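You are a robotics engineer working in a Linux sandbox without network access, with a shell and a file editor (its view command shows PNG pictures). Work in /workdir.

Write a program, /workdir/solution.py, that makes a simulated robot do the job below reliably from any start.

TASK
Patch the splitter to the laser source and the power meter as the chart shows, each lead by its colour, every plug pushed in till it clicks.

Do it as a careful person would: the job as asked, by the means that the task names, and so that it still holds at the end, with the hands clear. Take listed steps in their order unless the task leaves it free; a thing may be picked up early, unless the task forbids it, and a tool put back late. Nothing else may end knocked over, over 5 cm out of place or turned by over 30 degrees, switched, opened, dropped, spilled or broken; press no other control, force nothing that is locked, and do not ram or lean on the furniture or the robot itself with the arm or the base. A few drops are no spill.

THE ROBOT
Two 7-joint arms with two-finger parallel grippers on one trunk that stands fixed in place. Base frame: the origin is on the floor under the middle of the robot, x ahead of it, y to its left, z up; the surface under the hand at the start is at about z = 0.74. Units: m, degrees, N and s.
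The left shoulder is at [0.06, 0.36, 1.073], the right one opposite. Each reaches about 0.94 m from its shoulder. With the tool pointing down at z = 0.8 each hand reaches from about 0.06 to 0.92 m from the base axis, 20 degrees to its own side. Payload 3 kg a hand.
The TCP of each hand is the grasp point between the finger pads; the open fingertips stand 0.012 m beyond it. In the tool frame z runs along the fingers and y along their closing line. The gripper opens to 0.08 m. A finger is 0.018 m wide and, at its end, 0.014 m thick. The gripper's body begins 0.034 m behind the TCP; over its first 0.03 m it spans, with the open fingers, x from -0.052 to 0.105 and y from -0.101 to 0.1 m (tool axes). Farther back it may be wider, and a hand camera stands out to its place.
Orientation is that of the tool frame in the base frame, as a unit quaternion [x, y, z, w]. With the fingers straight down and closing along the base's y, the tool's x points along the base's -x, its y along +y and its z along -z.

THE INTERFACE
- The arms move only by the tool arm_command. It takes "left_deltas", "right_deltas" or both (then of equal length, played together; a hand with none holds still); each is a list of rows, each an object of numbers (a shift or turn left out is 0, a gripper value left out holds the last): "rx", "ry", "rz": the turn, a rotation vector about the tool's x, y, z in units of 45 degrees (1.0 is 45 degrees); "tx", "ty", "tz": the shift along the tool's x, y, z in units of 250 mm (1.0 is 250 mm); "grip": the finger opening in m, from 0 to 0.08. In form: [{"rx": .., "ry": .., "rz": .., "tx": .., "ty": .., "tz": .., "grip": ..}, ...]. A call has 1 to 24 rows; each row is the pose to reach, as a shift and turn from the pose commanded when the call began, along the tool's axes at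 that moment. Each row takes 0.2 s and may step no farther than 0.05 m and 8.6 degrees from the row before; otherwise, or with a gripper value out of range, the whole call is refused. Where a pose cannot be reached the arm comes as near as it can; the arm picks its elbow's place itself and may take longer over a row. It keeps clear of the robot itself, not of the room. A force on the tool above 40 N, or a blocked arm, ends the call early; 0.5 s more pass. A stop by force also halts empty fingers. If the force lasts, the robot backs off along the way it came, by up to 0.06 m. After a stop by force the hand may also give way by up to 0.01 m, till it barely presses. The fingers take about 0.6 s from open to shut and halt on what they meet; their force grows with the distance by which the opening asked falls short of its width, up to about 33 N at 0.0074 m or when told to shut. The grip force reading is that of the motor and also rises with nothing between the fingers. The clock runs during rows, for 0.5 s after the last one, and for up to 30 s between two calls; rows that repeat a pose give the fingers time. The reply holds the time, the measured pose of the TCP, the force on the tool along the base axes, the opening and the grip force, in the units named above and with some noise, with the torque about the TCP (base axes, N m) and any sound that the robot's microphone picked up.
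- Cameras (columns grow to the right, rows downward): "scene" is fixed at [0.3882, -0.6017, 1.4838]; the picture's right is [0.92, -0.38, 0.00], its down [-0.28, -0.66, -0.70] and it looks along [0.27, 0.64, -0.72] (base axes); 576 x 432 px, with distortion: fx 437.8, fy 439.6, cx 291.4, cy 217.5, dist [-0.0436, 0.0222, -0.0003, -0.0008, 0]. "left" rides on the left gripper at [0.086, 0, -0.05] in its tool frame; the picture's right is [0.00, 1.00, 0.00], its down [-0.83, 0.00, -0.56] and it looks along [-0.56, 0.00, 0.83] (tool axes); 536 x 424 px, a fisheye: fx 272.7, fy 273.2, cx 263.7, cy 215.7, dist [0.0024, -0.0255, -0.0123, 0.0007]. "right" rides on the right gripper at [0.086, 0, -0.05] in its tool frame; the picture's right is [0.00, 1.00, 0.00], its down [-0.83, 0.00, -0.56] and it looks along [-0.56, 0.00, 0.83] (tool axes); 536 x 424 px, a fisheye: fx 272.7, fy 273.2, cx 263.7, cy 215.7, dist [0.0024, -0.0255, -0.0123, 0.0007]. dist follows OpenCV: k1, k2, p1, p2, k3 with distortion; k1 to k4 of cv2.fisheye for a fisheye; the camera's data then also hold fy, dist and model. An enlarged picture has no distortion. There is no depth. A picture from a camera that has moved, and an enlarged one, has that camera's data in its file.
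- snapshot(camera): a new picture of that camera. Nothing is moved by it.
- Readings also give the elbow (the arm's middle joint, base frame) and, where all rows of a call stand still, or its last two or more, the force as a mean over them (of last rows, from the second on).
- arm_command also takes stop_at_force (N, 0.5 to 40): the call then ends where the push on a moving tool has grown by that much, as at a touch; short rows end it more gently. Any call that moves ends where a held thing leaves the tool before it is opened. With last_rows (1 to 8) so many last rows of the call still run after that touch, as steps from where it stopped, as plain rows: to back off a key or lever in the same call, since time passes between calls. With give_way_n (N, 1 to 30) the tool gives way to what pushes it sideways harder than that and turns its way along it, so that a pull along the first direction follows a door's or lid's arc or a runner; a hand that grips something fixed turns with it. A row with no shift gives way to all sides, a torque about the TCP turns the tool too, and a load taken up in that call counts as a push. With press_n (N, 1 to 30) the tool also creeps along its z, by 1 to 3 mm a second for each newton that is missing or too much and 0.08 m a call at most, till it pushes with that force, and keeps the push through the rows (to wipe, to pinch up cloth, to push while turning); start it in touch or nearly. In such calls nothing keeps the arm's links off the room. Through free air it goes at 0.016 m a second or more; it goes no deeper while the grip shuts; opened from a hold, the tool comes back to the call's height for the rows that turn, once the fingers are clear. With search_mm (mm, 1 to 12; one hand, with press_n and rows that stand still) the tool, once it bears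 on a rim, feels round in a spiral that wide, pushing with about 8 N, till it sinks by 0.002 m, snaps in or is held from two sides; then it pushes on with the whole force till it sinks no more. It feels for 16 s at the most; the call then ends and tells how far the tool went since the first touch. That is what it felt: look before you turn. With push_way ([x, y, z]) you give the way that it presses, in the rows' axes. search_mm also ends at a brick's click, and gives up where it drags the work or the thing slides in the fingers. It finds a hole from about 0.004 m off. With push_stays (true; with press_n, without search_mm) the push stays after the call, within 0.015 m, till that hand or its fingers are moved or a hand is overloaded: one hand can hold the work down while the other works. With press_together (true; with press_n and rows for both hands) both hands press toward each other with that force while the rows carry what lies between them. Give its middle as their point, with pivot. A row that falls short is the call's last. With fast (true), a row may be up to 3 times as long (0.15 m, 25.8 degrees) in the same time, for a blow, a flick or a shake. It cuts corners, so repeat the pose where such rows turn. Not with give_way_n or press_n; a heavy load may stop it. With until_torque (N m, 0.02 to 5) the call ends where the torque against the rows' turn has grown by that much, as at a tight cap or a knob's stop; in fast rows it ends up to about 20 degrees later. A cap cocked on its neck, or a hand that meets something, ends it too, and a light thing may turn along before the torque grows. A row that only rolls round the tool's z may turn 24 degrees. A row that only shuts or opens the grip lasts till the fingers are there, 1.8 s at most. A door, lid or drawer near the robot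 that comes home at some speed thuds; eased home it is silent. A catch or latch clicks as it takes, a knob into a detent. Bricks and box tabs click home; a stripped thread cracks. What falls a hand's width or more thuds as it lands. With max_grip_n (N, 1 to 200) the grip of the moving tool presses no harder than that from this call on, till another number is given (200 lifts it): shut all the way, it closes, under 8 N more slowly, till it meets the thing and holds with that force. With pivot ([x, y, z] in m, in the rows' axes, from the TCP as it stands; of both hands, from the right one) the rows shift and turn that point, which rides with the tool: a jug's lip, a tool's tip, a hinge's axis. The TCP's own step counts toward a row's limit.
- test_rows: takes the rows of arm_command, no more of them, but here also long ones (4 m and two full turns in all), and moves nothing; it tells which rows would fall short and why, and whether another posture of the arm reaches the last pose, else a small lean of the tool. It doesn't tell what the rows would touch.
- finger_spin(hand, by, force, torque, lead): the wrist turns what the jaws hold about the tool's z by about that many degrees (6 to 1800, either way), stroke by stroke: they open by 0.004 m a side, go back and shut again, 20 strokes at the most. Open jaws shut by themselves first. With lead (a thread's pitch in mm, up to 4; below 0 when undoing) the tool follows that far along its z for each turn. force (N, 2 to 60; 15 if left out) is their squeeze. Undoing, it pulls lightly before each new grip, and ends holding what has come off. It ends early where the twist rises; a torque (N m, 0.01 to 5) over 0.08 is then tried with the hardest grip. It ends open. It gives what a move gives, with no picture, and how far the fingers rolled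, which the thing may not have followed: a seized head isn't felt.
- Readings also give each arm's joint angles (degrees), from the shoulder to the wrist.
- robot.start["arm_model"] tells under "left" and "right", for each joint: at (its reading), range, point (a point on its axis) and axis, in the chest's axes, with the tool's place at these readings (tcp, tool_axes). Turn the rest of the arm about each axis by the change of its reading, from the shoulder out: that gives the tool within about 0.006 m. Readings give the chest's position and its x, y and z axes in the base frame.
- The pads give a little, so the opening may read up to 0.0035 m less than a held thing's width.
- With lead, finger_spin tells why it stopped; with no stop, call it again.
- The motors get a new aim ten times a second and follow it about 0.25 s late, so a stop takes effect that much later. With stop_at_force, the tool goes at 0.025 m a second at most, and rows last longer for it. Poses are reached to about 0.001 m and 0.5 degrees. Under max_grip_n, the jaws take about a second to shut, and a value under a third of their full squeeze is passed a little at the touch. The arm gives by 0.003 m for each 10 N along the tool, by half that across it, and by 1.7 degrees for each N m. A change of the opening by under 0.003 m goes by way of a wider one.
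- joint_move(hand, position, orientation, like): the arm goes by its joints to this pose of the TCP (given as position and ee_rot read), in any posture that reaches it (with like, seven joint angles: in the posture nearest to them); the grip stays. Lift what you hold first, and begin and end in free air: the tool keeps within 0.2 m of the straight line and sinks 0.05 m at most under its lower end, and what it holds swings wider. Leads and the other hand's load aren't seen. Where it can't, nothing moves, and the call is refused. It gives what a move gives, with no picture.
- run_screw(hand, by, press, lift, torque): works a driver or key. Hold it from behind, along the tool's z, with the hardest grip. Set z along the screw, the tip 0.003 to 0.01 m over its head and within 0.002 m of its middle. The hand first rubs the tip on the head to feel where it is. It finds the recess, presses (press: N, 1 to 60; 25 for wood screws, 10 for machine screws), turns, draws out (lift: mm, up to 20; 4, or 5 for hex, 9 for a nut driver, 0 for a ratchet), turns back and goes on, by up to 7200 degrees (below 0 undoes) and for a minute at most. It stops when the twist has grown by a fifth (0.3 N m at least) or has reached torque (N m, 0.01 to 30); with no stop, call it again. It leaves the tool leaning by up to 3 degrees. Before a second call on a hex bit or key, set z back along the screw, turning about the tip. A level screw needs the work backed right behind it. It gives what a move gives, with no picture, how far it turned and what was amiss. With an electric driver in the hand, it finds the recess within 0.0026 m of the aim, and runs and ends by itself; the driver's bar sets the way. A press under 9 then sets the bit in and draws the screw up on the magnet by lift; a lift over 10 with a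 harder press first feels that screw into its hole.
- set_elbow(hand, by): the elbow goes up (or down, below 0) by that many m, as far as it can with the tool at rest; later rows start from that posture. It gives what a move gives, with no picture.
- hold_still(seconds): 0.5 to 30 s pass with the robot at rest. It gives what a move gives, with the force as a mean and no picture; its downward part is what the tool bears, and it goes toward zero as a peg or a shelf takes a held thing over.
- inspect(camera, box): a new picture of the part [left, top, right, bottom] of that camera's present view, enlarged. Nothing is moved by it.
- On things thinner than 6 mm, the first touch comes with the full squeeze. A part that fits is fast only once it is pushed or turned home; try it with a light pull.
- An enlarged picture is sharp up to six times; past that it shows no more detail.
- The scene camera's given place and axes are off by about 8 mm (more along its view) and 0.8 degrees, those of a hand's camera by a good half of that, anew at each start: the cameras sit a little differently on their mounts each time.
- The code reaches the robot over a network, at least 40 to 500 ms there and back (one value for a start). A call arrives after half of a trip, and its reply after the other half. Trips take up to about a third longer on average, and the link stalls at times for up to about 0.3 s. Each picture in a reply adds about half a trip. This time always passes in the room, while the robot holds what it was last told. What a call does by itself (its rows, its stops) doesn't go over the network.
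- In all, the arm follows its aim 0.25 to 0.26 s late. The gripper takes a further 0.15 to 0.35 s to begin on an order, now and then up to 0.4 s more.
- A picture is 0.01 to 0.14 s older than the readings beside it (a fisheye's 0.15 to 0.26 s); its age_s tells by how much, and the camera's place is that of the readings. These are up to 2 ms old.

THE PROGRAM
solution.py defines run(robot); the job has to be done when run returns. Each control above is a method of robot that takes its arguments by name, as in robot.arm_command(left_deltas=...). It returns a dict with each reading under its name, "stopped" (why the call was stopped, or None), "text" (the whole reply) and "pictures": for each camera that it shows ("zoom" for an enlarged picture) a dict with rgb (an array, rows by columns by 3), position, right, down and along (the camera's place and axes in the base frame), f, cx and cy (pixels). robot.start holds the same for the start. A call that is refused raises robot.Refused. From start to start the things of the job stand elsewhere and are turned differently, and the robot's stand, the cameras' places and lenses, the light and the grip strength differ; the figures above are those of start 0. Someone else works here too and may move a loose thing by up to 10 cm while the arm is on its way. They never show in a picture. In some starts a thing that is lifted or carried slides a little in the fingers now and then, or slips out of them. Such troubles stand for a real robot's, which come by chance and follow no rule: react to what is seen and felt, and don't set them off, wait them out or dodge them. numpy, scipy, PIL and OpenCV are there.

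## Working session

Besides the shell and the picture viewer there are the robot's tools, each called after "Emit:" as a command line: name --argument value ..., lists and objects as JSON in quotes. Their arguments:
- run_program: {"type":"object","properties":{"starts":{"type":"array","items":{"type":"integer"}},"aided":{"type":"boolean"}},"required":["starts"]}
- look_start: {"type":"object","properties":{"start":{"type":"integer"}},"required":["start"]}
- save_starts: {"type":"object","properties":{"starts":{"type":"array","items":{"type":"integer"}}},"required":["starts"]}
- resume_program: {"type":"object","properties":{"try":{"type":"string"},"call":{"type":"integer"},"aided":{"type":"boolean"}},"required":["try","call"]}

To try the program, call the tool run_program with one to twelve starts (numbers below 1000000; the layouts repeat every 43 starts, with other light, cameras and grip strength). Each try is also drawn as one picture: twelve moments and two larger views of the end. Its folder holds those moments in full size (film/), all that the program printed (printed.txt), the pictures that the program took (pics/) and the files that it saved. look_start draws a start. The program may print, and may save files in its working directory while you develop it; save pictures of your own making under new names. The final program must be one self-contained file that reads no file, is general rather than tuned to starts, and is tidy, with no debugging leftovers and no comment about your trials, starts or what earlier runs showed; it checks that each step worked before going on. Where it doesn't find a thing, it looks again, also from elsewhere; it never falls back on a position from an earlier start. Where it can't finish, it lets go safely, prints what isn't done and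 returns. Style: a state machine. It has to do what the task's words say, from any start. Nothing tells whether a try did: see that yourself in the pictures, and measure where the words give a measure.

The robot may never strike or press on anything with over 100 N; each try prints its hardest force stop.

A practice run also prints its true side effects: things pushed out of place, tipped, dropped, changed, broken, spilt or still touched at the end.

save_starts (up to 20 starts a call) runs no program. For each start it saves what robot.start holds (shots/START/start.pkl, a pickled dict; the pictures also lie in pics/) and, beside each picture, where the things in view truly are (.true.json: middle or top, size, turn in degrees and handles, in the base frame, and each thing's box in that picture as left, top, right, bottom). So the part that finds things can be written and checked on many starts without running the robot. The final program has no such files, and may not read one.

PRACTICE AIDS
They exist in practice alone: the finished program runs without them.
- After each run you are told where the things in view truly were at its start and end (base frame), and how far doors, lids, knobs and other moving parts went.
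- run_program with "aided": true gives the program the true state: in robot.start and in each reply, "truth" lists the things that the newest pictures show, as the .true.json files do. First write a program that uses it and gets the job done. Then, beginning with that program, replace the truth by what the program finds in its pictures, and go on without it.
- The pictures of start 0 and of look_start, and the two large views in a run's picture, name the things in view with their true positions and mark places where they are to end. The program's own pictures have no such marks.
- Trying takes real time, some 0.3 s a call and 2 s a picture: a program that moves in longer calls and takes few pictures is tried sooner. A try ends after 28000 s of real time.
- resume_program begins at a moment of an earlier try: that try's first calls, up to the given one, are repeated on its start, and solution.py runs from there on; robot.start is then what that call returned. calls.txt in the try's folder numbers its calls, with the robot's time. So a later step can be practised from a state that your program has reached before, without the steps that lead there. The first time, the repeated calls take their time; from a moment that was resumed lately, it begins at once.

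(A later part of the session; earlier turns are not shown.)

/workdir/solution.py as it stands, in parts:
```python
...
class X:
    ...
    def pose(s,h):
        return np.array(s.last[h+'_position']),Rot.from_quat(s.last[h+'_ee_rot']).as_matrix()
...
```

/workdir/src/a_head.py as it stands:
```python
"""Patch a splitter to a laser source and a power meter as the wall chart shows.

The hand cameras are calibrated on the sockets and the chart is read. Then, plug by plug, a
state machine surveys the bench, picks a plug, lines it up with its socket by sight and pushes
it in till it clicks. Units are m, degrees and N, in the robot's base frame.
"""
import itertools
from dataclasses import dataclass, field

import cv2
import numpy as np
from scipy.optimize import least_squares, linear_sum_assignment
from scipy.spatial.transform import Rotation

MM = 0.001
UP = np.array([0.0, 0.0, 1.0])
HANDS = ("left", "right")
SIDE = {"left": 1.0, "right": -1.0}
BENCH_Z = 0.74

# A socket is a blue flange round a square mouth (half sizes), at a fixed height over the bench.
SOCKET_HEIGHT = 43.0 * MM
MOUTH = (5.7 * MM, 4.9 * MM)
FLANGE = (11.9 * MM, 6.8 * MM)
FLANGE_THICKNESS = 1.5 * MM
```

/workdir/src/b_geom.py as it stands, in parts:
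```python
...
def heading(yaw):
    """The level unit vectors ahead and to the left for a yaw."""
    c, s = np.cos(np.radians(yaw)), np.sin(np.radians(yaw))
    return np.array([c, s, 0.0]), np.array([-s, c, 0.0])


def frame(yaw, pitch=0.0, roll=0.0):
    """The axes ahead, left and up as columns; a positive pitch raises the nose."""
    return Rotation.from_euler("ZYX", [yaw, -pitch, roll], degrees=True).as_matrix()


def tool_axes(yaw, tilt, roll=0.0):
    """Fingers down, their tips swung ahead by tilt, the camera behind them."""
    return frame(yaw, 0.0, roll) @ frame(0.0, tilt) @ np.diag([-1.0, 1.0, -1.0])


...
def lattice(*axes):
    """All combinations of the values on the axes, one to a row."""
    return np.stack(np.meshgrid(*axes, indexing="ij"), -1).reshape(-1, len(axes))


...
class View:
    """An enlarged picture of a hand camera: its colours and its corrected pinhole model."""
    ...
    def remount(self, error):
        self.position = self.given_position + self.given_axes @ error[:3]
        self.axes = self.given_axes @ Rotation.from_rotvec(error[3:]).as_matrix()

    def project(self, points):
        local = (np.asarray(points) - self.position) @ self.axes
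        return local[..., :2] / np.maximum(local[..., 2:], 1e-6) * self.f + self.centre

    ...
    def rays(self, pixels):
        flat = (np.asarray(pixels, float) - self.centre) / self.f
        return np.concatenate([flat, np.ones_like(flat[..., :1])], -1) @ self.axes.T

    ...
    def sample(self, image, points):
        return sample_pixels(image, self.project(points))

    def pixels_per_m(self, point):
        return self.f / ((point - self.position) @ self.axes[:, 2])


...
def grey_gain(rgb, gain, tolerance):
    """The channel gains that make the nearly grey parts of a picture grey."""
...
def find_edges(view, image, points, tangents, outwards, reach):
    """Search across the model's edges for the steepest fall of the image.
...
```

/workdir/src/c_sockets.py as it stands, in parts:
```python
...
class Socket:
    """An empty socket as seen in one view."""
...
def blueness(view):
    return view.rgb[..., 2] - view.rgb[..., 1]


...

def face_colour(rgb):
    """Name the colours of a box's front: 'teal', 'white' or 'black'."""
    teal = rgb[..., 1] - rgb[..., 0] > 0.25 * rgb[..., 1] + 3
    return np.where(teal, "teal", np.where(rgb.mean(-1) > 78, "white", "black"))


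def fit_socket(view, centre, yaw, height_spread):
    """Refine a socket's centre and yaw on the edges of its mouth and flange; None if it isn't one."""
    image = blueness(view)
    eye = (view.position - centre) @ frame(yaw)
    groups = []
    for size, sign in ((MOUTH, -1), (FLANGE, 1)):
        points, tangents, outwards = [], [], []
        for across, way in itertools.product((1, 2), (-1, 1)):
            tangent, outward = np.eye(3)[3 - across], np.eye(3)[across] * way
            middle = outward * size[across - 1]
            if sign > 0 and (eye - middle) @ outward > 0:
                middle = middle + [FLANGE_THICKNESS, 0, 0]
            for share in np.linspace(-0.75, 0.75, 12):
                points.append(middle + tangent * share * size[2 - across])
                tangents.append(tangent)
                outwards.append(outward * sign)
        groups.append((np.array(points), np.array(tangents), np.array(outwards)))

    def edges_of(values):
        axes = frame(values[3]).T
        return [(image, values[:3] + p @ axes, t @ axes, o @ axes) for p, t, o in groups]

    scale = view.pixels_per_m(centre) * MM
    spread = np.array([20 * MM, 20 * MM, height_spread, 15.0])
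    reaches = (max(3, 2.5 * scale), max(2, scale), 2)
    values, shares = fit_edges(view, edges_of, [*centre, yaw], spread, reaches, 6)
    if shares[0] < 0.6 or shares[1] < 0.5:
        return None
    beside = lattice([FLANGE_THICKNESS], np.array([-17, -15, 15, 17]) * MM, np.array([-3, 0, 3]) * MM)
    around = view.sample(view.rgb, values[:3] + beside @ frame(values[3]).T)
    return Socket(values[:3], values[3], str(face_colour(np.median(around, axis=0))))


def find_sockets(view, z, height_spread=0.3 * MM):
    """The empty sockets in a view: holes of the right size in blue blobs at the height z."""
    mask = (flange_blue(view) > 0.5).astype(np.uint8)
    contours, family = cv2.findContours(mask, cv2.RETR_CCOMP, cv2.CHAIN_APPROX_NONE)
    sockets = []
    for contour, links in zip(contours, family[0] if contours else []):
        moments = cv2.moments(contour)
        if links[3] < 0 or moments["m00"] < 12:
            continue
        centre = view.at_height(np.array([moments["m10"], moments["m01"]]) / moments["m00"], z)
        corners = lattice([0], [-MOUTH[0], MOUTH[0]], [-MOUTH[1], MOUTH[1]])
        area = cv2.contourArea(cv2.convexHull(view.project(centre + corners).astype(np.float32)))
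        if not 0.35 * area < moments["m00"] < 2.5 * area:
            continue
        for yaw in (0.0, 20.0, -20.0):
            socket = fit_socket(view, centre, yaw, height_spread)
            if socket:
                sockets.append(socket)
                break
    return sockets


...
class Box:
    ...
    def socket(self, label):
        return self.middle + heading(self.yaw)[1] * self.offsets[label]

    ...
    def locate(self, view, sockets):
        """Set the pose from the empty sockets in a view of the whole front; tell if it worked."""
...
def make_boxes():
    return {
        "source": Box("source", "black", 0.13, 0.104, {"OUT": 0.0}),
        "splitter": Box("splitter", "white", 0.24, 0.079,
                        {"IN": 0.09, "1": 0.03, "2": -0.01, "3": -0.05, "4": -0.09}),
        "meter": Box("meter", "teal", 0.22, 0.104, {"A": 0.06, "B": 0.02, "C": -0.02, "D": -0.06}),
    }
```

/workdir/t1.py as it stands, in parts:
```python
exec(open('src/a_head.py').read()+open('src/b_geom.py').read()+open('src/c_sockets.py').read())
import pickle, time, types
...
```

```bash
cd /workdir; python3 - <<'E'
import re
s=open('src/c_sockets.py').read()
a=s.index('def face_colour'); b=s.index('def fit_socket')
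s=s[:a]+'''def face_colour(face, flange):
    """Name the colour of a box's front, given the colour of a flange in the same light."""
    if face[1] - face[0] > 0.3 * face[1] + 3:
        return "teal"
    return "white" if face.mean() > 0.48 * flange[2] else "black"


'''+s[b:]
a=s.index('    beside = lattice'); b=s.index('def find_sockets')
s=s[:a]+'''    face, flange = (
        np.median(view.sample(view.rgb, values[:3] + MM * spots @ frame(values[3]).T), axis=0)
        for spots in (lattice([1.5], [-18, -16, 16, 18], [-3, 0, 3]), lattice([0], [-9, 9], [-3, 0, 3])))
    return Socket(values[:3], values[3], face_colour(face, flange))


'''+s[b:]
open('src/c_sockets.py','w').write(s)
E
cat > t2.py <<'E'
exec(open('src/a_head.py').read()+open('src/b_geom.py').read()+open('src/c_sockets.py').read())
import pickle, time, types
np.set_printoptions(suppress=True,linewidth=200)
L=pickle.load(open('runs/005_start0/log.pkl','rb'))
V={'left':[],'right':[]}
for n,k,r in L:
    if n=='inspect': V[k['camera']].append(View(r['pictures']['zoom'],types.SimpleNamespace(gain=np.ones(3),error=np.zeros(6))))
B=make_boxes()
G=[]
for h,box,y0 in (('left',B['splitter'],0.097),('right',B['meter'],-0.157)):
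    views=V[h][:7]+V[h][7:8]*(h=='left'); offs=np.array(list(box.offsets.values()))
    err=np.zeros(6); z=0.783; sp=10*MM
    for it in range(2):
        obs=[]
        for v in views:
            v.remount(err)
            for s in find_sockets(v,z,sp):
                j=np.argmin(abs(offs+y0-s.centre[1])); obs.append((v,offs[j],v.project(s.centre),s))
        def res(x):
            o=[]
            for v,off,px,s in obs:
                v.remount(x[:6]); X=x[6:9]+heading(x[9])[1]*off
                o+=list((v.project(X)-px)/v.pixels_per_m(X)*1000)
            return np.array(o)
        s=least_squares(res,np.r_[err,0.775,y0,0.783,0],x_scale='jac')
        cov=np.linalg.pinv(s.jac.T@s.jac)*np.mean(s.fun**2); err=s.x[:6]; z=s.x[8]
        print(h,len(obs),'rms',np.sqrt(np.mean(s.fun**2)).round(3),(err[:3]*1000).round(2),np.degrees(err[3:]).round(2),(s.x[6:9]*1000).round(2),s.x[9].round(2),'sd',(np.sqrt(np.diag(cov))*1000).round(2)[:9])
    res(s.x)
    for v,off,px,so in obs:
        X=s.x[6:9]+heading(s.x[9])[1]*off; eye=(v.position-X)@frame(s.x[9])
        G.append((v,X,s.x[9],so))
        print('   ',round(off*1000),((so.centre-X)*1000).round(2),round(so.yaw-s.x[9],1),'az',np.degrees(np.arctan2(eye[1],-eye[0])).round(),'el',np.degrees(np.arctan2(eye[2],np.hypot(*eye[:2]))).round(),so.face) if h=='left' else None
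# edge offsets
rows={}
for v,X,yaw,so in G:
    A=frame(yaw); X=v.position+(so.centre-v.position)*np.linalg.norm(X-v.position)/np.linalg.norm(so.centre-v.position); eye=(v.position-X)@A
    for nm,size,sign in (('m',MOUTH,-1),('f',FLANGE,1)):
        for ac,way in itertools.product((1,2),(-1,1)):
            t,o=np.eye(3)[3-ac],np.eye(3)[ac]*way
            P=X+(o*size[ac-1]+np.linspace(-.7,.7,12)[:,None]*t*size[2-ac])@A.T
            f,n,fall=find_edges(v,blueness(v),P,np.tile(A@t,(12,1)),np.tile(A@o*sign,(12,1)),5)
            r=v.rays(f); H=v.position+r*(((X-v.position)@A[:,0])/(r@A[:,0]))[:,None]
            rows.setdefault((nm,ac,way),[]).append(((eye@o)/-eye[0],np.median((H-X)@A@o)*1000))
for k,r in rows.items():
    r=np.array(r); A=np.c_[np.ones(len(r)),np.maximum(r[:,0],0),np.minimum(r[:,0],0)]
    c=np.linalg.lstsq(A,r[:,1],rcond=None)[0]; print(k,c.round(2),np.std(A@c-r[:,1]).round(2))
E
python3 t2.py
```

```text
left 31 rms 0.126 [-6.59  0.4  10.25] [ 0.29  0.15 -0.14] [777.24  91.99 783.28] 1.39 sd [0.24 0.22 0.08 0.98 1.04 0.72 0.08 0.1  0.11]
left 31 rms 0.126 [-6.6   0.4  10.26] [ 0.29  0.15 -0.14] [777.23  91.99 783.28] 1.39 sd [0.24 0.22 0.08 0.98 1.04 0.72 0.09 0.1  0.11]
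    -90 [ 0.66 -0.12 -0.34] 1.8 az 26.0 el 25.0 white
    -50 [ 1.01 -0.06 -0.53] 0.6 az 15.0 el 27.0 white
    -10 [-0.23  0.21  0.12] -0.0 az 3.0 el 27.0 white
    30 [-0.47  0.08  0.24] -1.0 az -9.0 el 27.0 white
    90 [-1.2  -0.33  0.63] 0.8 az -26.0 el 25.0 white
    -50 [ 1.21 -1.04 -1.05] 1.3 az 35.0 el 31.0 white
    -10 [ 0.7  -0.4  -0.67] 0.8 az 23.0 el 34.0 white
    30 [-0.14  0.03 -0.  ] -0.1 az 9.0 el 36.0 white
    90 [-0.21  0.05  0.08] -1.1 az -15.0 el 36.0 white
    90 [ 0.78  0.54 -0.79] -0.9 az -42.0 el 29.0 white
    30 [ 0.79  0.3  -0.76] -0.7 az -25.0 el 34.0 white
    -10 [ 0.21 -0.03 -0.31] -0.4 az -11.0 el 36.0 white
    -50 [-0.14  0.   -0.02] 0.3 az 4.0 el 36.0 white
    -90 [ 1.05 -0.34 -0.9 ] 0.9 az 20.0 el 35.0 white
    -10 [0.01 0.03 0.03] 0.2 az 4.0 el 44.0 white
    -50 [ 0.6  -0.33 -0.31] 0.7 az 13.0 el 19.0 white
    -90 [-0.26 -0.14 -0.08] 2.1 az 22.0 el 18.0 white
    90 [-0.9  -0.48  0.37] 1.8 az -22.0 el 18.0 white
    30 [-0.82 -0.34  0.29] -1.2 az -7.0 el 19.0 white
    -10 [-0.84 -0.16  0.26] 0.2 az 3.0 el 19.0 white
    -90 [ 1.5  -0.73 -0.77] 1.6 az 29.0 el 31.0 white
    -50 [ 1.19 -0.3  -0.6 ] 0.8 az 18.0 el 33.0 white
    -10 [-0.39  0.09  0.47] 0.3 az 5.0 el 34.0 white
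    30 [-0.21 -0.01  0.31] -0.3 az -9.0 el 34.0 white
    90 [-0.2   0.01  0.25] -0.6 az -27.0 el 31.0 white
    90 [-0.02  0.    0.17] -1.3 az -29.0 el 32.0 white
    30 [0.13 0.09 0.04] -0.5 az -11.0 el 35.0 white
    -10 [-0.19  0.11  0.26] -0.1 az 3.0 el 35.0 white
    -50 [ 1.22 -0.21 -0.76] 0.4 az 16.0 el 34.0 white
    -90 [ 1.59 -0.71 -1.04] 0.9 az 27.0 el 32.0 white
    30 [-1.1  -0.28  0.17] -0.7 az -2.0 el 10.0 white
right 28 rms 0.081 [-2.05  0.77 12.28] [-0.06 -0.21 -0.37] [ 772.68 -159.23  783.18] -1.23 sd [0.2  0.17 0.06 0.82 0.9  0.53 0.06 0.07 0.08]
right 28 rms 0.081 [-2.05  0.75 12.29] [-0.07 -0.2  -0.37] [ 772.67 -159.24  783.19] -1.23 sd [0.2  0.17 0.06 0.82 0.89 0.53 0.06 0.07 0.08]
('m', 1, -1) [ 5.79 -0.22 -0.15] 0.04
('m', 1, 1) [ 5.82 -0.18 -0.24] 0.05
('m', 2, -1) [5.18 0.   0.27] 0.07
('m', 2, 1) [ 5.   -0.39  0.  ] 0.05
('f', 1, -1) [11.91  1.19  0.78] 0.04
('f', 1, 1) [11.84  0.86  0.78] 0.25
('f', 2, -1) [ 6.69  0.   -0.15] 0.06
('f', 2, 1) [7.01 1.41 0.  ] 0.06
```

```bash
cd /workdir; df -h . | tail -1; python3 - <<'E'
s=open('src/a_head.py').read()
a=s.index('MOUTH = ')
s=s[:a]+'''MOUTH = (5.8 * MM, 5.0 * MM)
FLANGE = (11.9 * MM, 6.9 * MM)
# How far behind the mouth the flange's outline is seen, by (axis, way): sides, bottom and top.
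FLANGE_DEPTH = {(1, -1): 1.2 * MM, (1, 1): 1.2 * MM, (2, -1): 0.3 * MM, (2, 1): 1.6 * MM}
'''
open('src/a_head.py','w').write(s)
s=open('src/c_sockets.py').read()
s=s.replace('''    eye = (view.position - centre) @ frame(yaw)
''','').replace('''            if sign > 0 and (eye - middle) @ outward > 0:
                middle = middle + [FLANGE_THICKNESS, 0, 0]
''','''            if sign > 0:
                middle[0] = FLANGE_DEPTH[across, way]
''')
open('src/c_sockets.py','w').write(s)
E
cat > src/f_arms.py <<'E'


# --------------------------------------------------------------------------- arms and cameras

class Trouble(Exception):
    """A step did not work; the text says why."""


class Camera:
    """A hand camera: its given mount on the tool, the error of that, and its lens."""

    def __init__(self, picture):
        self.lens = picture
        self.gain = grey_gain(picture["rgb"], grey_gain(picture["rgb"], np.ones(3), 0.4), 0.15)
        self.error = np.zeros(6)
        self.offsets, self.turns = [], []

    def note_mount(self, picture, position, axes):
        """Average the given mount over the pictures: the joints' play differs between them."""
        given = np.array([picture["right"], picture["down"], picture["along"]]).T
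        self.offsets.append(axes.T @ (picture["position"] - position))
        self.turns.append(axes.T @ given)
        self.offset = np.mean(self.offsets, axis=0)
        self.axes = Rotation.from_matrix(self.turns).mean().as_matrix()

    def true_offset(self):
        return self.offset + self.axes @ self.error[:3]

    def tool_pose(self, view):
        """Where the tool was when the view was taken."""
        axes = view.given_axes @ self.axes.T
        return view.given_position - axes @ self.offset, axes

    def window(self, points, position, axes):
        """The part of the fisheye picture that holds these points."""
        local = ((np.asarray(points) - position) @ axes - self.true_offset()) @ self.axes
        radius = np.maximum(np.hypot(local[:, 0], local[:, 1]), 1e-9)
        angle = np.minimum(np.arctan2(radius, local[:, 2]), 1.1)
        bent = angle * np.polyval([*self.lens["dist"][::-1], 1.0], angle ** 2)
        pixels = local[:, :2] * (bent / radius)[:, None] * self.lens["f"]
        pixels += [self.lens["cx"], self.lens["cy"]]
        size = np.array(self.lens["rgb"].shape[1::-1])
        middle = np.clip((pixels.min(0) + pixels.max(0)) / 2, 40, size - 40)
        low = np.maximum(np.minimum(pixels.min(0), middle - 36), 0)
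        high = np.minimum(np.maximum(pixels.max(0), middle + 36), size - 1)
        return [int(v) for v in (*low, *high)]


class Arm:
    """What is known of one arm: its commanded pose, its last readings and its camera."""

    def __init__(self, name, start):
        self.name = name
        self.read(start)
        self.position, self.axes = self.measured_position, self.measured_axes
        self.camera = Camera(start["pictures"][name])
        self.camera.note_mount(start["pictures"][name], self.position, self.axes)

    def read(self, reply):
        self.measured_position = np.array(reply[self.name + "_position"])
        self.measured_axes = Rotation.from_quat(reply[self.name + "_ee_rot"]).as_matrix()
        self.force = np.array(reply[self.name + "_contact_force"])
        self.gap = reply[self.name + "_finger_gap"]

    def path(self, waypoints, step):
        """Poses no more than a row apart, from the commanded pose through the waypoints."""
        poses, (position, axes) = [], (self.position, self.axes)
        for goal, goal_axes in waypoints:
            turn = Rotation.from_matrix(axes.T @ goal_axes).as_rotvec()
            count = max(np.linalg.norm(goal - position) / step,
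                        np.degrees(np.linalg.norm(turn)) / np.clip(step * 250, 3, 8), 1)
            for share in np.linspace(0, 1, int(np.ceil(count - 1e-6)) + 1)[1:]:
                poses.append((position + share * (goal - position),
                              axes @ Rotation.from_rotvec(share * turn).as_matrix()))
            poses.append(poses[-1])
            position, axes = poses[-1]
        return poses

    def row(self, position, axes):
        shift = self.axes.T @ (position - self.position) / 0.25
        turn = Rotation.from_matrix(self.axes.T @ axes).as_rotvec(degrees=True) / 45
        return dict(zip(("tx", "ty", "tz", "rx", "ry", "rz"), map(float, (*shift, *turn))))

    def arrived(self, pose, stopped):
        """Follow the commanded pose: it is the goal, or about the measured pose if that is far off."""
        slip = Rotation.from_matrix(pose[1].T @ self.measured_axes).as_rotvec()
        loaded = np.linalg.norm(self.force) > 2.5
        lost = stopped or (np.linalg.norm(self.measured_position - pose[0]) > 3 * MM and not loaded)
        share = 1.0 if lost else 0.0 if loaded else 0.25
        self.position = pose[0] + share * (self.measured_position - pose[0])
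        self.axes = pose[1] @ Rotation.from_rotvec(share * slip).as_matrix()


class Rig:
    """The robot's controls, in terms of poses in the base frame."""

    def __init__(self, robot):
        self.robot = robot
        self.arms = {name: Arm(name, robot.start) for name in HANDS}
        self.clicks = 0

    def take(self, reply):
        for arm in self.arms.values():
            arm.read(reply)
        self.clicks += any(word in str(reply.get("heard")) for word in ("snap", "click"))
        return reply

    def move(self, goals, step=0.04, grip=None, **options):
        """Move hands through their waypoints together; tell whether the move was stopped."""
        paths = {name: self.arms[name].path(waypoints, step) for name, waypoints in goals.items()}
        length = max(map(len, paths.values()))
        for first in range(0, length, 24):
            poses = {name: (path + path[-1:] * length)[first:min(first + 24, length)]
                     for name, path in paths.items()}
            rows = {name + "_deltas": [self.arms[name].row(*pose) for pose in part]
                    for name, part in poses.items()}
            for name, opening in (grip or {}).items():
                rows[name + "_deltas"][0]["grip"] = opening
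            stopped = bool(self.take(self.robot.arm_command(**rows, **options))["stopped"])
            for name, part in poses.items():
                self.arms[name].arrived(part[-1], stopped)
            if stopped:
                return True
        return False

    def set_fingers(self, hand, opening):
        self.take(self.robot.arm_command(**{hand + "_deltas": [{"grip": opening}]}))

    def look(self, hand, points):
        """An enlarged picture round these points."""
        arm = self.arms[hand]
        box = arm.camera.window(points, arm.measured_position, arm.measured_axes)
        picture = self.robot.inspect(camera=hand, box=box)["pictures"]["zoom"]
        arm.camera.note_mount(picture, arm.measured_position, arm.measured_axes)
        return View(picture, arm.camera)

    def view_pose(self, hand, target, distance, elevation, bearing, axes):
        """The tool's pose that sets the camera at this distance and angle from the target."""
        eye = target - distance * frame(bearing, -elevation)[:, 0]
        return eye - axes @ self.arms[hand].camera.true_offset(), axes
E
cat > dev.py <<'E'


# ---- development wrapper (not part of the final file)
import pickle as _pk, time as _tm, traceback as _tb
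class _Log:
    def __init__(s,robot):
        s._r=robot; s.Refused=robot.Refused; s.log=[]; s.n=0; s.start=robot.start; s.log.append(('start',{},s.pack(robot.start))); s.truth=robot.start.get('truth'); s.t=0; s.notes=[]
    def pack(s,r):
        r2=dict(r); r2['pictures']={}
        for c,p in r.get('pictures',{}).items():
            q=dict(p); q['rgb']=cv2.imencode('.png',np.ascontiguousarray(p['rgb']))[1].tobytes(); r2['pictures'][c]=q
        return r2
    def __getattr__(s,name):
        f=getattr(s._r,name)
        def call(**k):
            r=f(**k); s.log.append((name,k,s.pack(r))); s.t=r.get('time_s',s.t)
            if r.get('truth'): s.truth=r['truth']
            return r
        return call
_run=run
def run(robot):
    global _L
    _L=_Log(robot); t=_tm.time(); c=_tm.process_time()
    try: _run(_L)
    except BaseException: _tb.print_exc(); print(_tb.format_exc())
    finally:
        _pk.dump((_L.log,_L.notes),open('log.pkl','wb')); print(f'real {_tm.time()-t:.0f} cpu {_tm.process_time()-c:.0f} calls {len(_L.log)-1}')
E
cat > e6.py <<'E'
def run(robot):
    rig=Rig(robot); boxes=make_boxes(); z=BENCH_Z+SOCKET_HEIGHT
    rig.move({h:[(np.array([0.56,0.17*SIDE[h]-0.03,0.98]),tool_axes(0,20))] for h in HANDS})
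    for h in HANDS:
        y=0.2*SIDE[h]-0.03
        v=rig.look(h,lattice([0.74,0.82],[y-0.24,y+0.24],[z]))
        S=find_sockets(v,z,6*MM)
        for b in boxes.values():
            ok=b.locate(v,S) if b.middle is None or (h=='right' and b.name=='meter') else None
            print(h,len(S),b.name,ok,None if b.middle is None else (b.middle*1000).round(1),round(b.yaw,1))
    tg={'left':(boxes['splitter'].socket('IN')+boxes['splitter'].socket('1'))/2,'right':boxes['meter'].middle}
    for yaw,tilt,roll,dist,el,az in [(0,20,0,0.22,28,0),(-40,10,0,0.2,38,-20),(0,10,22,0.21,38,0),(40,10,0,0.2,38,20),(0,30,-22,0.24,26,0),(0,0,0,0.2,45,0)]:
        rig.move({h:[rig.view_pose(h,tg[h],dist,el,az,tool_axes(yaw,tilt,roll))] for h in HANDS})
        for h in HANDS: rig.look(h,tg[h]+lattice([0],[-0.085,0.085],[-0.02,0.02]))
        print([(np.round((a.measured_position-a.position)*1000,1)) for a in rig.arms.values()])
    for k,ys in enumerate(((0.27,-0.13),(0.05,-0.36))):
        rig.move({h:[(np.array([0.70,y,0.95]),tool_axes(0,0))] for h,y in zip(HANDS,ys)})
        for h,y in zip(HANDS,ys): rig.look(h,lattice([0.53,0.80],[y-0.15,y+0.15],[BENCH_Z]))
    y=boxes['splitter'].middle[1]
    rig.move({'left':[(np.array([0.6,y+0.03,0.98]),tool_axes(0,55))],'right':[(np.array([0.55,-0.4,0.98]),tool_axes(0,20))]})
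    rig.look('left',lattice([0.98],[y-0.3,y+0.25],[0.85,1.15]))
E
cat src/a_head.py src/b_geom.py src/c_sockets.py src/f_arms.py e6.py dev.py > solution.py
```

```text
/dev/vda        252G  1.6G   80G   2% /
```

Emit:
run_program --starts '[1,3,4,5,8,10,15,21,26,29,37,39]' --aided true

```text
start 1: the program ran to its end; ended at 2 s after 3 calls; force stops 0; side effects: none; picture: runs/009_start1/film.png
truly, at the start (base frame, m): yellow test lead middle [0.501, 0.208, 0.742]; yellow plug middle [0.625, 0.244, 0.744], turned -86.0 degrees; yellow plug middle [0.629, 0.188, 0.744], turned -86.0 degrees; blue test lead middle [0.507, -0.203, 0.742]; blue plug middle [0.626, -0.152, 0.744], turned -79.0 degrees; blue plug middle [0.637, -0.207, 0.744], turned -79.0 degrees; orange test lead middle [0.537, 0.011, 0.742]; orange plug middle [0.658, 0.058, 0.744], turned -81.0 degrees; orange plug middle [0.666, 0.003, 0.744], turned -81.0 degrees; green test lead middle [0.586, -0.437, 0.742]; green plug middle [0.707, -0.392, 0.744], turned -82.0 degrees; green plug middle [0.715, -0.447, 0.744], turned -82.0 degrees; red test lead middle [0.576, -0.134, 0.742]; red plug middle [0.697, -0.084, 0.744], turned -82.0 degrees; red plug middle [0.705, -0.139, 0.744], turned -82.0 degrees; laser source middle [0.841, 0.215, 0.792], turned -80.0 degrees
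truly, at the end (base frame, m): yellow test lead middle [0.501, 0.208, 0.742]; yellow plug middle [0.625, 0.244, 0.744], turned -86.0 degrees; yellow plug middle [0.629, 0.188, 0.744], turned -86.0 degrees; blue test lead middle [0.507, -0.203, 0.742]; blue plug middle [0.626, -0.152, 0.744], turned -79.0 degrees; blue plug middle [0.637, -0.207, 0.744], turned -79.0 degrees; orange test lead middle [0.537, 0.011, 0.742]; orange plug middle [0.658, 0.058, 0.744], turned -81.0 degrees; orange plug middle [0.666, 0.003, 0.744], turned -81.0 degrees; green test lead middle [0.586, -0.437, 0.742]; green plug middle [0.707, -0.392, 0.744], turned -82.0 degrees; green plug middle [0.715, -0.447, 0.744], turned -82.0 degrees; red test lead middle [0.576, -0.134, 0.742]; red plug middle [0.697, -0.084, 0.744], turned -82.0 degrees; red plug middle [0.705, -0.139, 0.744], turned -82.0 degrees; laser source middle [0.841, 0.215, 0.792], turned -80.0 degrees
left 0 source False None 0.0
left 0 splitter False None 0.0
left 0 meter False None 0.0
right 0 source False None 0.0
right 0 splitter False None 0.0
right 0 meter False None 0.0
Traceback (most recent call last):
  File "solution.py", line 522, in run
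    try: _run(_L)
         ~~~~^^^^
  File "solution.py", line 488, in run
    tg={'left':(boxes['splitter'].socket('IN')+boxes['splitter'].socket('1'))/2,'right':boxes['meter'].middle}
                ~~~~~~~~~~~~~~~~~~~~~~~~^^^^^^
  File "solution.py", line 274, in socket
    return self.middle + heading(self.yaw)[1] * self.offsets[label]
           ~~~~~~~~~~~~^~~~~~~~~~~~~~~~~~~~~~~~~~~~~~~~~~~~~~~~~~~~
TypeError: unsupported operand type(s) for +: 'NoneType' and 'float'
Traceback (most recent call last):
  File "solution.py", line 522, in run
    try: _run(_L)
         ~~~~^^^^
  File "solution.py", line 488, in run
    tg={'left':(boxes['splitter'].socket('IN')+boxes['splitter'].socket('1'))/2,'right':boxes['meter'].middle}
                ~~~~~~~~~~~~~~~~~~~~~~~~^^^^^^
  File "solution.py", line 274, in socket
    return self.middle + heading(self.yaw)[1] * self.offsets[label]
           ~~~~~~~~~~~~^~~~~~~~~~~~~~~~~~~~~~~~~~~~~~~~~~~~~~~~~~~~
TypeError: unsupported operand type(s) for +: 'NoneType' and 'float'

real 5 cpu 0 calls 3

start 3: the program ran to its end; ended at 2 s after 3 calls; force stops 0; side effects: none; picture: runs/009_start3/film.png
truly, at the start (base frame, m): yellow test lead middle [0.605, 0.217, 0.742]; yellow plug middle [0.726, 0.263, 0.744], turned -81.0 degrees; yellow plug middle [0.734, 0.208, 0.744], turned -81.0 degrees; blue test lead middle [0.549, -0.21, 0.742]; blue plug middle [0.662, -0.148, 0.744], turned -74.0 degrees; blue plug middle [0.678, -0.202, 0.744], turned -74.0 degrees; orange test lead middle [0.58, 0.053, 0.742]; orange plug middle [0.708, 0.072, 0.744], turned -94.0 degrees; orange plug middle [0.704, 0.016, 0.744], turned -94.0 degrees; green test lead middle [0.567, -0.283, 0.742]; green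 plug middle [0.691, -0.326, 0.744], turned -121.0 degrees; green plug middle [0.659, -0.373, 0.744], turned -120.0 degrees; red test lead middle [0.554, -0.082, 0.742]; red plug middle [0.671, -0.026, 0.744], turned -77.0 degrees; red plug middle [0.684, -0.081, 0.744], turned -77.0 degrees; power meter middle [0.83, -0.27, 0.792], turned -93.0 degrees
truly, at the end (base frame, m): yellow test lead middle [0.605, 0.217, 0.742]; yellow plug middle [0.726, 0.263, 0.744], turned -81.0 degrees; yellow plug middle [0.734, 0.208, 0.744], turned -81.0 degrees; blue test lead middle [0.549, -0.21, 0.742]; blue plug middle [0.662, -0.148, 0.744], turned -74.0 degrees; blue plug middle [0.678, -0.202, 0.744], turned -74.0 degrees; orange test lead middle [0.58, 0.053, 0.742]; orange plug middle [0.708, 0.072, 0.744], turned -94.0 degrees; orange plug middle [0.704, 0.016, 0.744], turned -94.0 degrees; green test lead middle [0.567, -0.283, 0.742]; green plug middle [0.691, -0.326, 0.744], turned -121.0 degrees; green plug middle [0.659, -0.373, 0.744], turned -120.0 degrees; red test lead middle [0.554, -0.082, 0.742]; red plug middle [0.671, -0.026, 0.744], turned -77.0 degrees; red plug middle [0.684, -0.081, 0.744], turned -77.0 degrees; power meter middle [0.83, -0.27, 0.792], turned -93.0 degrees
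left 1 source True [779.5 214.6 784. ] -1.3
left 1 splitter False None 0.0
left 1 meter False None 0.0
right 0 source None [779.5 214.6 784. ] -1.3
right 0 splitter False None 0.0
right 0 meter False None 0.0
Traceback (most recent call last):
  File "solution.py", line 522, in run
    try: _run(_L)
         ~~~~^^^^
  File "solution.py", line 488, in run
    tg={'left':(boxes['splitter'].socket('IN')+boxes['splitter'].socket('1'))/2,'right':boxes['meter'].middle}
                ~~~~~~~~~~~~~~~~~~~~~~~~^^^^^^
  File "solution.py", line 274, in socket
    return self.middle + heading(self.yaw)[1] * self.offsets[label]
           ~~~~~~~~~~~~^~~~~~~~~~~~~~~~~~~~~~~~~~~~~~~~~~~~~~~~~~~~
TypeError: unsupported operand type(s) for +: 'NoneType' and 'float'
Traceback (most recent call last):
  File "solution.py", line 522, in run
    try: _run(_L)
         ~~~~^^^^
  File "solution.py", line 488, in run
    tg={'left':(boxes['splitter'].socket('IN')+boxes['splitter'].socket('1'))/2,'right':boxes['meter'].middle}
                ~~~~~~~~~~~~~~~~~~~~~~~~^^^^^^
  File "solution.py", line 274, in socket
    return self.middle + heading(self.yaw)[1] * self.offsets[label]
           ~~~~~~~~~~~~^~~~~~~~~~~~~~~~~~~~~~~~~~~~~~~~~~~~~~~~~~~~
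TypeError: unsupported operand type(s) for +: 'NoneType' and 'float'

real 4 cpu 0 calls 3

start 4: the program ran to its end; ended at 3 s after 3 calls; force stops 0; side effects: none; picture: runs/009_start4/film.png
truly, at the start (base frame, m): yellow test lead middle [0.603, 0.212, 0.742]; yellow plug middle [0.715, 0.258, 0.744], turned -79.0 degrees; yellow plug middle [0.738, 0.216, 0.744], turned -82.0 degrees; blue test lead middle [0.577, -0.19, 0.744]; blue plug middle [0.709, -0.186, 0.744], turned -102.0 degrees; blue plug middle [0.693, -0.249, 0.744], turned -101.0 degrees; orange test lead middle [0.596, 0.08, 0.742]; orange plug middle [0.722, 0.05, 0.744], turned -116.0 degrees; orange plug middle [0.697, 0.0, 0.744], turned -116.0 degrees; green test lead middle [0.603, -0.301, 0.742]; green plug middle [0.722, -0.358, 0.744], turned -123.0 degrees; green plug middle [0.686, -0.396, 0.744], turned -128.0 degrees; red test lead middle [0.579, -0.119, 0.742]; red plug middle [0.7, -0.074, 0.744], turned -82.0 degrees; red plug middle [0.708, -0.129, 0.744], turned -82.0 degrees; power meter middle [0.85, -0.257, 0.792], turned -85.0 degrees
truly, at the end (base frame, m): yellow test lead middle [0.603, 0.212, 0.742]; yellow plug middle [0.715, 0.258, 0.744], turned -79.0 degrees; yellow plug middle [0.738, 0.216, 0.744], turned -82.0 degrees; blue test lead middle [0.577, -0.19, 0.744]; blue plug middle [0.709, -0.186, 0.744], turned -102.0 degrees; blue plug middle [0.693, -0.249, 0.744], turned -101.0 degrees; orange test lead middle [0.596, 0.08, 0.742]; orange plug middle [0.722, 0.05, 0.744], turned -116.0 degrees; orange plug middle [0.697, 0.0, 0.744], turned -116.0 degrees; green test lead middle [0.603, -0.301, 0.742]; green plug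 middle [0.722, -0.358, 0.744], turned -123.0 degrees; green plug middle [0.686, -0.396, 0.744], turned -128.0 degrees; red test lead middle [0.579, -0.119, 0.742]; red plug middle [0.7, -0.074, 0.744], turned -82.0 degrees; red plug middle [0.708, -0.129, 0.744], turned -82.0 degrees; laser source middle [0.843, 0.2, 0.792], turned -93.0 degrees
left 0 source False None 0.0
left 0 splitter False None 0.0
left 0 meter False None 0.0
right 0 source False None 0.0
right 0 splitter False None 0.0
right 0 meter False None 0.0
Traceback (most recent call last):
  File "solution.py", line 522, in run
    try: _run(_L)
         ~~~~^^^^
  File "solution.py", line 488, in run
    tg={'left':(boxes['splitter'].socket('IN')+boxes['splitter'].socket('1'))/2,'right':boxes['meter'].middle}
                ~~~~~~~~~~~~~~~~~~~~~~~~^^^^^^
  File "solution.py", line 274, in socket
    return self.middle + heading(self.yaw)[1] * self.offsets[label]
           ~~~~~~~~~~~~^~~~~~~~~~~~~~~~~~~~~~~~~~~~~~~~~~~~~~~~~~~~
TypeError: unsupported operand type(s) for +: 'NoneType' and 'float'
Traceback (most recent call last):
  File "solution.py", line 522, in run
    try: _run(_L)
         ~~~~^^^^
  File "solution.py", line 488, in run
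    tg={'left':(boxes['splitter'].socket('IN')+boxes['splitter'].socket('1'))/2,'right':boxes['meter'].middle}
                ~~~~~~~~~~~~~~~~~~~~~~~~^^^^^^
  File "solution.py", line 274, in socket
    return self.middle + heading(self.yaw)[1] * self.offsets[label]
           ~~~~~~~~~~~~^~~~~~~~~~~~~~~~~~~~~~~~~~~~~~~~~~~~~~~~~~~~
TypeError: unsupported operand type(s) for +: 'NoneType' and 'float'

real 5 cpu 0 calls 3

start 5: the program ran to its end; ended at 3 s after 3 calls; force stops 0; side effects: none; picture: runs/009_start5/film.png
truly, at the start (base frame, m): yellow test lead middle [0.568, 0.307, 0.742]; yellow plug middle [0.697, 0.299, 0.744], turned -106.0 degrees; yellow plug middle [0.681, 0.245, 0.744], turned -106.0 degrees; blue test lead middle [0.594, -0.212, 0.742]; blue plug middle [0.721, -0.192, 0.744], turned -94.0 degrees; blue plug middle [0.718, -0.248, 0.744], turned -94.0 degrees; orange test lead middle [0.548, 0.138, 0.742]; orange plug middle [0.675, 0.112, 0.744], turned -114.0 degrees; orange plug middle [0.652, 0.061, 0.744], turned -114.0 degrees; green test lead middle [0.584, -0.42, 0.742]; green plug middle [0.669, -0.322, 0.744], turned -53.0 degrees; green plug middle [0.702, -0.367, 0.744], turned -53.0 degrees; red test lead middle [0.567, -0.044, 0.742]; red plug middle [0.682, 0.015, 0.744], turned -75.0 degrees; red plug middle [0.697, -0.039, 0.744], turned -75.0 degrees; laser source middle [0.846, 0.222, 0.792], turned -83.0 degrees
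truly, at the end (base frame, m): yellow test lead middle [0.568, 0.307, 0.742]; yellow plug middle [0.697, 0.299, 0.744], turned -106.0 degrees; yellow plug middle [0.681, 0.245, 0.744], turned -106.0 degrees; blue test lead middle [0.594, -0.212, 0.742]; blue plug middle [0.721, -0.192, 0.744], turned -94.0 degrees; blue plug middle [0.718, -0.248, 0.744], turned -94.0 degrees; orange test lead middle [0.548, 0.138, 0.742]; orange plug middle [0.675, 0.112, 0.744], turned -114.0 degrees; orange plug middle [0.652, 0.061, 0.744], turned -114.0 degrees; green test lead middle [0.584, -0.42, 0.742]; green plug middle [0.669, -0.322, 0.744], turned -53.0 degrees; green plug middle [0.702, -0.367, 0.744], turned -53.0 degrees; red test lead middle [0.567, -0.044, 0.742]; red plug middle [0.682, 0.015, 0.744], turned -75.0 degrees; red plug middle [0.697, -0.039, 0.744], turned -75.0 degrees; laser source middle [0.846, 0.222, 0.792], turned -83.0 degrees
left 1 source True [765.6 215.2 785.5] 7.8
left 1 splitter False None 0.0
left 1 meter False None 0.0
right 0 source None [765.6 215.2 785.5] 7.8
right 0 splitter False None 0.0
right 0 meter False None 0.0
Traceback (most recent call last):
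  File "solution.py", line 522, in run
    try: _run(_L)
         ~~~~^^^^
  File "solution.py", line 488, in run
    tg={'left':(boxes['splitter'].socket('IN')+boxes['splitter'].socket('1'))/2,'right':boxes['meter'].middle}
                ~~~~~~~~~~~~~~~~~~~~~~~~^^^^^^
  File "solution.py", line 274, in socket
    return self.middle + heading(self.yaw)[1] * self.offsets[label]
           ~~~~~~~~~~~~^~~~~~~~~~~~~~~~~~~~~~~~~~~~~~~~~~~~~~~~~~~~
TypeError: unsupported operand type(s) for +: 'NoneType' and 'float'
Traceback (most recent call last):
  File "solution.py", line 522, in run
    try: _run(_L)
         ~~~~^^^^
  File "solution.py", line 488, in run
    tg={'left':(boxes['splitter'].socket('IN')+boxes['splitter'].socket('1'))/2,'right':boxes['meter'].middle}
                ~~~~~~~~~~~~~~~~~~~~~~~~^^^^^^
  File "solution.py", line 274, in socket
    return self.middle + heading(self.yaw)[1] * self.offsets[label]
           ~~~~~~~~~~~~^~~~~~~~~~~~~~~~~~~~~~~~~~~~~~~~~~~~~~~~~~~~
TypeError: unsupported operand type(s) for +: 'NoneType' and 'float'

real 5 cpu 0 calls 3

start 8: the program ran to its end; ended at 3 s after 3 calls; force stops 0; side effects: none; picture: runs/009_start8/film.png
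truly, at the start (base frame, m): yellow test lead middle [0.607, 0.287, 0.742]; yellow plug middle [0.723, 0.343, 0.744], turned -76.0 degrees; yellow plug middle [0.736, 0.289, 0.744], turned -76.0 degrees; blue test lead middle [0.523, -0.164, 0.742]; blue plug middle [0.625, -0.085, 0.744], turned -65.0 degrees; blue plug middle [0.649, -0.135, 0.744], turned -65.0 degrees; orange test lead middle [0.56, 0.247, 0.742]; orange plug middle [0.689, 0.246, 0.744], turned -103.0 degrees; orange plug middle [0.676, 0.191, 0.744], turned -103.0 degrees; green test lead middle [0.599, -0.112, 0.744]; green plug middle [0.722, -0.153, 0.744], turned -119.0 degrees; green plug middle [0.695, -0.202, 0.744], turned -119.0 degrees; red test lead middle [0.528, 0.094, 0.742]; red plug middle [0.657, 0.1, 0.744], turned -100.0 degrees; red plug middle [0.648, 0.045, 0.744], turned -100.0 degrees; laser source middle [0.855, 0.317, 0.792], turned -91.0 degrees
truly, at the end (base frame, m): yellow test lead middle [0.607, 0.287, 0.742]; yellow plug middle [0.723, 0.343, 0.744], turned -76.0 degrees; yellow plug middle [0.736, 0.289, 0.744], turned -76.0 degrees; blue test lead middle [0.523, -0.164, 0.742]; blue plug middle [0.625, -0.085, 0.744], turned -65.0 degrees; blue plug middle [0.649, -0.135, 0.744], turned -65.0 degrees; orange test lead middle [0.56, 0.247, 0.742]; orange plug middle [0.689, 0.246, 0.744], turned -103.0 degrees; orange plug middle [0.676, 0.191, 0.744], turned -103.0 degrees; green test lead middle [0.599, -0.112, 0.744]; green plug middle [0.722, -0.153, 0.744], turned -119.0 degrees; green plug middle [0.695, -0.202, 0.744], turned -119.0 degrees; red test lead middle [0.528, 0.094, 0.742]; red plug middle [0.657, 0.1, 0.744], turned -100.0 degrees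; red plug middle [0.648, 0.045, 0.744], turned -100.0 degrees; power meter middle [0.839, -0.155, 0.792], turned -94.0 degrees
left 1 source True [780.7 314.5 784.7] 0.6
left 1 splitter False None 0.0
left 1 meter False None 0.0
right 0 source None [780.7 314.5 784.7] 0.6
right 0 splitter False None 0.0
right 0 meter False None 0.0
Traceback (most recent call last):
  File "solution.py", line 522, in run
    try: _run(_L)
         ~~~~^^^^
  File "solution.py", line 488, in run
    tg={'left':(boxes['splitter'].socket('IN')+boxes['splitter'].socket('1'))/2,'right':boxes['meter'].middle}
                ~~~~~~~~~~~~~~~~~~~~~~~~^^^^^^
  File "solution.py", line 274, in socket
    return self.middle + heading(self.yaw)[1] * self.offsets[label]
           ~~~~~~~~~~~~^~~~~~~~~~~~~~~~~~~~~~~~~~~~~~~~~~~~~~~~~~~~
TypeError: unsupported operand type(s) for +: 'NoneType' and 'float'
Traceback (most recent call last):
  File "solution.py", line 522, in run
    try: _run(_L)
         ~~~~^^^^
  File "solution.py", line 488, in run
    tg={'left':(boxes['splitter'].socket('IN')+boxes['splitter'].socket('1'))/2,'right':boxes['meter'].middle}
                ~~~~~~~~~~~~~~~~~~~~~~~~^^^^^^
  File "solution.py", line 274, in socket
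    return self.middle + heading(self.yaw)[1] * self.offsets[label]
           ~~~~~~~~~~~~^~~~~~~~~~~~~~~~~~~~~~~~~~~~~~~~~~~~~~~~~~~~
TypeError: unsupported operand type(s) for +: 'NoneType' and 'float'

real 5 cpu 0 calls 3

start 10: the program ran to its end; ended at 3 s after 3 calls; force stops 0; side effects: none; picture: runs/009_start10/film.png
truly, at the start (base frame, m): yellow test lead middle [0.519, 0.155, 0.743]; yellow plug middle [0.616, 0.241, 0.744], turned -61.0 degrees; yellow plug middle [0.642, 0.192, 0.744], turned -61.0 degrees; blue test lead middle [0.533, -0.137, 0.742]; blue plug middle [0.659, -0.161, 0.744], turned -113.0 degrees; blue plug middle [0.637, -0.212, 0.744], turned -113.0 degrees; orange test lead middle [0.592, 0.098, 0.742]; orange plug middle [0.715, 0.136, 0.744], turned -86.0 degrees; orange plug middle [0.719, 0.08, 0.744], turned -86.0 degrees; green test lead middle [0.563, -0.317, 0.742]; green plug middle [0.691, -0.334, 0.744], turned -110.0 degrees; green plug middle [0.671, -0.387, 0.744], turned -110.0 degrees; red test lead middle [0.54, -0.103, 0.742]; red plug middle [0.651, -0.037, 0.744], turned -73.0 degrees; red plug middle [0.668, -0.09, 0.744], turned -73.0 degrees; laser source middle [0.849, 0.214, 0.792], turned -84.0 degrees
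truly, at the end (base frame, m): yellow test lead middle [0.519, 0.155, 0.743]; yellow plug middle [0.616, 0.241, 0.744], turned -61.0 degrees; yellow plug middle [0.642, 0.192, 0.744], turned -61.0 degrees; blue test lead middle [0.533, -0.137, 0.742]; blue plug middle [0.659, -0.161, 0.744], turned -113.0 degrees; blue plug middle [0.637, -0.212, 0.744], turned -113.0 degrees; orange test lead middle [0.592, 0.098, 0.742]; orange plug middle [0.715, 0.136, 0.744], turned -86.0 degrees; orange plug middle [0.719, 0.08, 0.744], turned -86.0 degrees; green test lead middle [0.563, -0.317, 0.742]; green plug middle [0.691, -0.334, 0.744], turned -110.0 degrees; green plug middle [0.671, -0.387, 0.744], turned -110.0 degrees; red test lead middle [0.54, -0.103, 0.742]; red plug middle [0.651, -0.037, 0.744], turned -73.0 degrees; red plug middle [0.668, -0.09, 0.744], turned -73.0 degrees; power meter middle [0.839, -0.262, 0.792], turned -98.0 degrees
left 0 source False None 0.0
left 0 splitter False None 0.0
left 0 meter False None 0.0
right 0 source False None 0.0
right 0 splitter False None 0.0
right 0 meter False None 0.0
Traceback (most recent call last):
  File "solution.py", line 522, in run
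    try: _run(_L)
         ~~~~^^^^
  File "solution.py", line 488, in run
    tg={'left':(boxes['splitter'].socket('IN')+boxes['splitter'].socket('1'))/2,'right':boxes['meter'].middle}
                ~~~~~~~~~~~~~~~~~~~~~~~~^^^^^^
  File "solution.py", line 274, in socket
    return self.middle + heading(self.yaw)[1] * self.offsets[label]
           ~~~~~~~~~~~~^~~~~~~~~~~~~~~~~~~~~~~~~~~~~~~~~~~~~~~~~~~~
TypeError: unsupported operand type(s) for +: 'NoneType' and 'float'
Traceback (most recent call last):
  File "solution.py", line 522, in run
    try: _run(_L)
         ~~~~^^^^
  File "solution.py", line 488, in run
    tg={'left':(boxes['splitter'].socket('IN')+boxes['splitter'].socket('1'))/2,'right':boxes['meter'].middle}
                ~~~~~~~~~~~~~~~~~~~~~~~~^^^^^^
  File "solution.py", line 274, in socket
    return self.middle + heading(self.yaw)[1] * self.offsets[label]
           ~~~~~~~~~~~~^~~~~~~~~~~~~~~~~~~~~~~~~~~~~~~~~~~~~~~~~~~~
TypeError: unsupported operand type(s) for +: 'NoneType' and 'float'

real 5 cpu 0 calls 3

start 15: the program ran to its end; ended at 2 s after 3 calls; force stops 0; side effects: none; picture: runs/009_start15/film.png
truly, at the start (base frame, m): yellow test lead middle [0.563, 0.22, 0.742]; yellow plug middle [0.692, 0.224, 0.744], turned -101.0 degrees; yellow plug middle [0.681, 0.169, 0.744], turned -101.0 degrees; blue test lead middle [0.611, -0.246, 0.742]; blue plug middle [0.732, -0.201, 0.744], turned -82.0 degrees; blue plug middle [0.739, -0.256, 0.744], turned -82.0 degrees; orange test lead middle [0.529, -0.037, 0.742]; orange plug middle [0.649, 0.011, 0.744], turned -81.0 degrees; orange plug middle [0.658, -0.044, 0.744], turned -81.0 degrees; green test lead middle [0.602, -0.486, 0.742];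 green plug middle [0.713, -0.421, 0.744], turned -72.0 degrees; green plug middle [0.73, -0.474, 0.744], turned -72.0 degrees; red test lead middle [0.558, -0.119, 0.742]; red plug middle [0.687, -0.113, 0.744], turned -100.0 degrees; red plug middle [0.678, -0.168, 0.744], turned -100.0 degrees; laser source middle [0.851, 0.163, 0.792], turned -79.0 degrees
truly, at the end (base frame, m): yellow test lead middle [0.563, 0.22, 0.742]; yellow plug middle [0.692, 0.224, 0.744], turned -101.0 degrees; yellow plug middle [0.681, 0.169, 0.744], turned -101.0 degrees; blue test lead middle [0.611, -0.246, 0.742]; blue plug middle [0.732, -0.201, 0.744], turned -82.0 degrees; blue plug middle [0.739, -0.256, 0.744], turned -82.0 degrees; orange test lead middle [0.529, -0.037, 0.742]; orange plug middle [0.649, 0.011, 0.744], turned -81.0 degrees; orange plug middle [0.658, -0.044, 0.744], turned -81.0 degrees; green test lead middle [0.602, -0.486, 0.742]; green plug middle [0.713, -0.421, 0.744], turned -72.0 degrees; green plug middle [0.73, -0.474, 0.744], turned -72.0 degrees; red test lead middle [0.558, -0.119, 0.742]; red plug middle [0.687, -0.113, 0.744], turned -100.0 degrees; red plug middle [0.678, -0.168, 0.744], turned -100.0 degrees; laser source middle [0.851, 0.163, 0.792], turned -79.0 degrees
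left 0 source False None 0.0
left 0 splitter False None 0.0
left 0 meter False None 0.0
right 0 source False None 0.0
right 0 splitter False None 0.0
right 0 meter False None 0.0
Traceback (most recent call last):
  File "solution.py", line 522, in run
    try: _run(_L)
         ~~~~^^^^
  File "solution.py", line 488, in run
    tg={'left':(boxes['splitter'].socket('IN')+boxes['splitter'].socket('1'))/2,'right':boxes['meter'].middle}
                ~~~~~~~~~~~~~~~~~~~~~~~~^^^^^^
  File "solution.py", line 274, in socket
    return self.middle + heading(self.yaw)[1] * self.offsets[label]
           ~~~~~~~~~~~~^~~~~~~~~~~~~~~~~~~~~~~~~~~~~~~~~~~~~~~~~~~~
TypeError: unsupported operand type(s) for +: 'NoneType' and 'float'
Traceback (most recent call last):
  File "solution.py", line 522, in run
    try: _run(_L)
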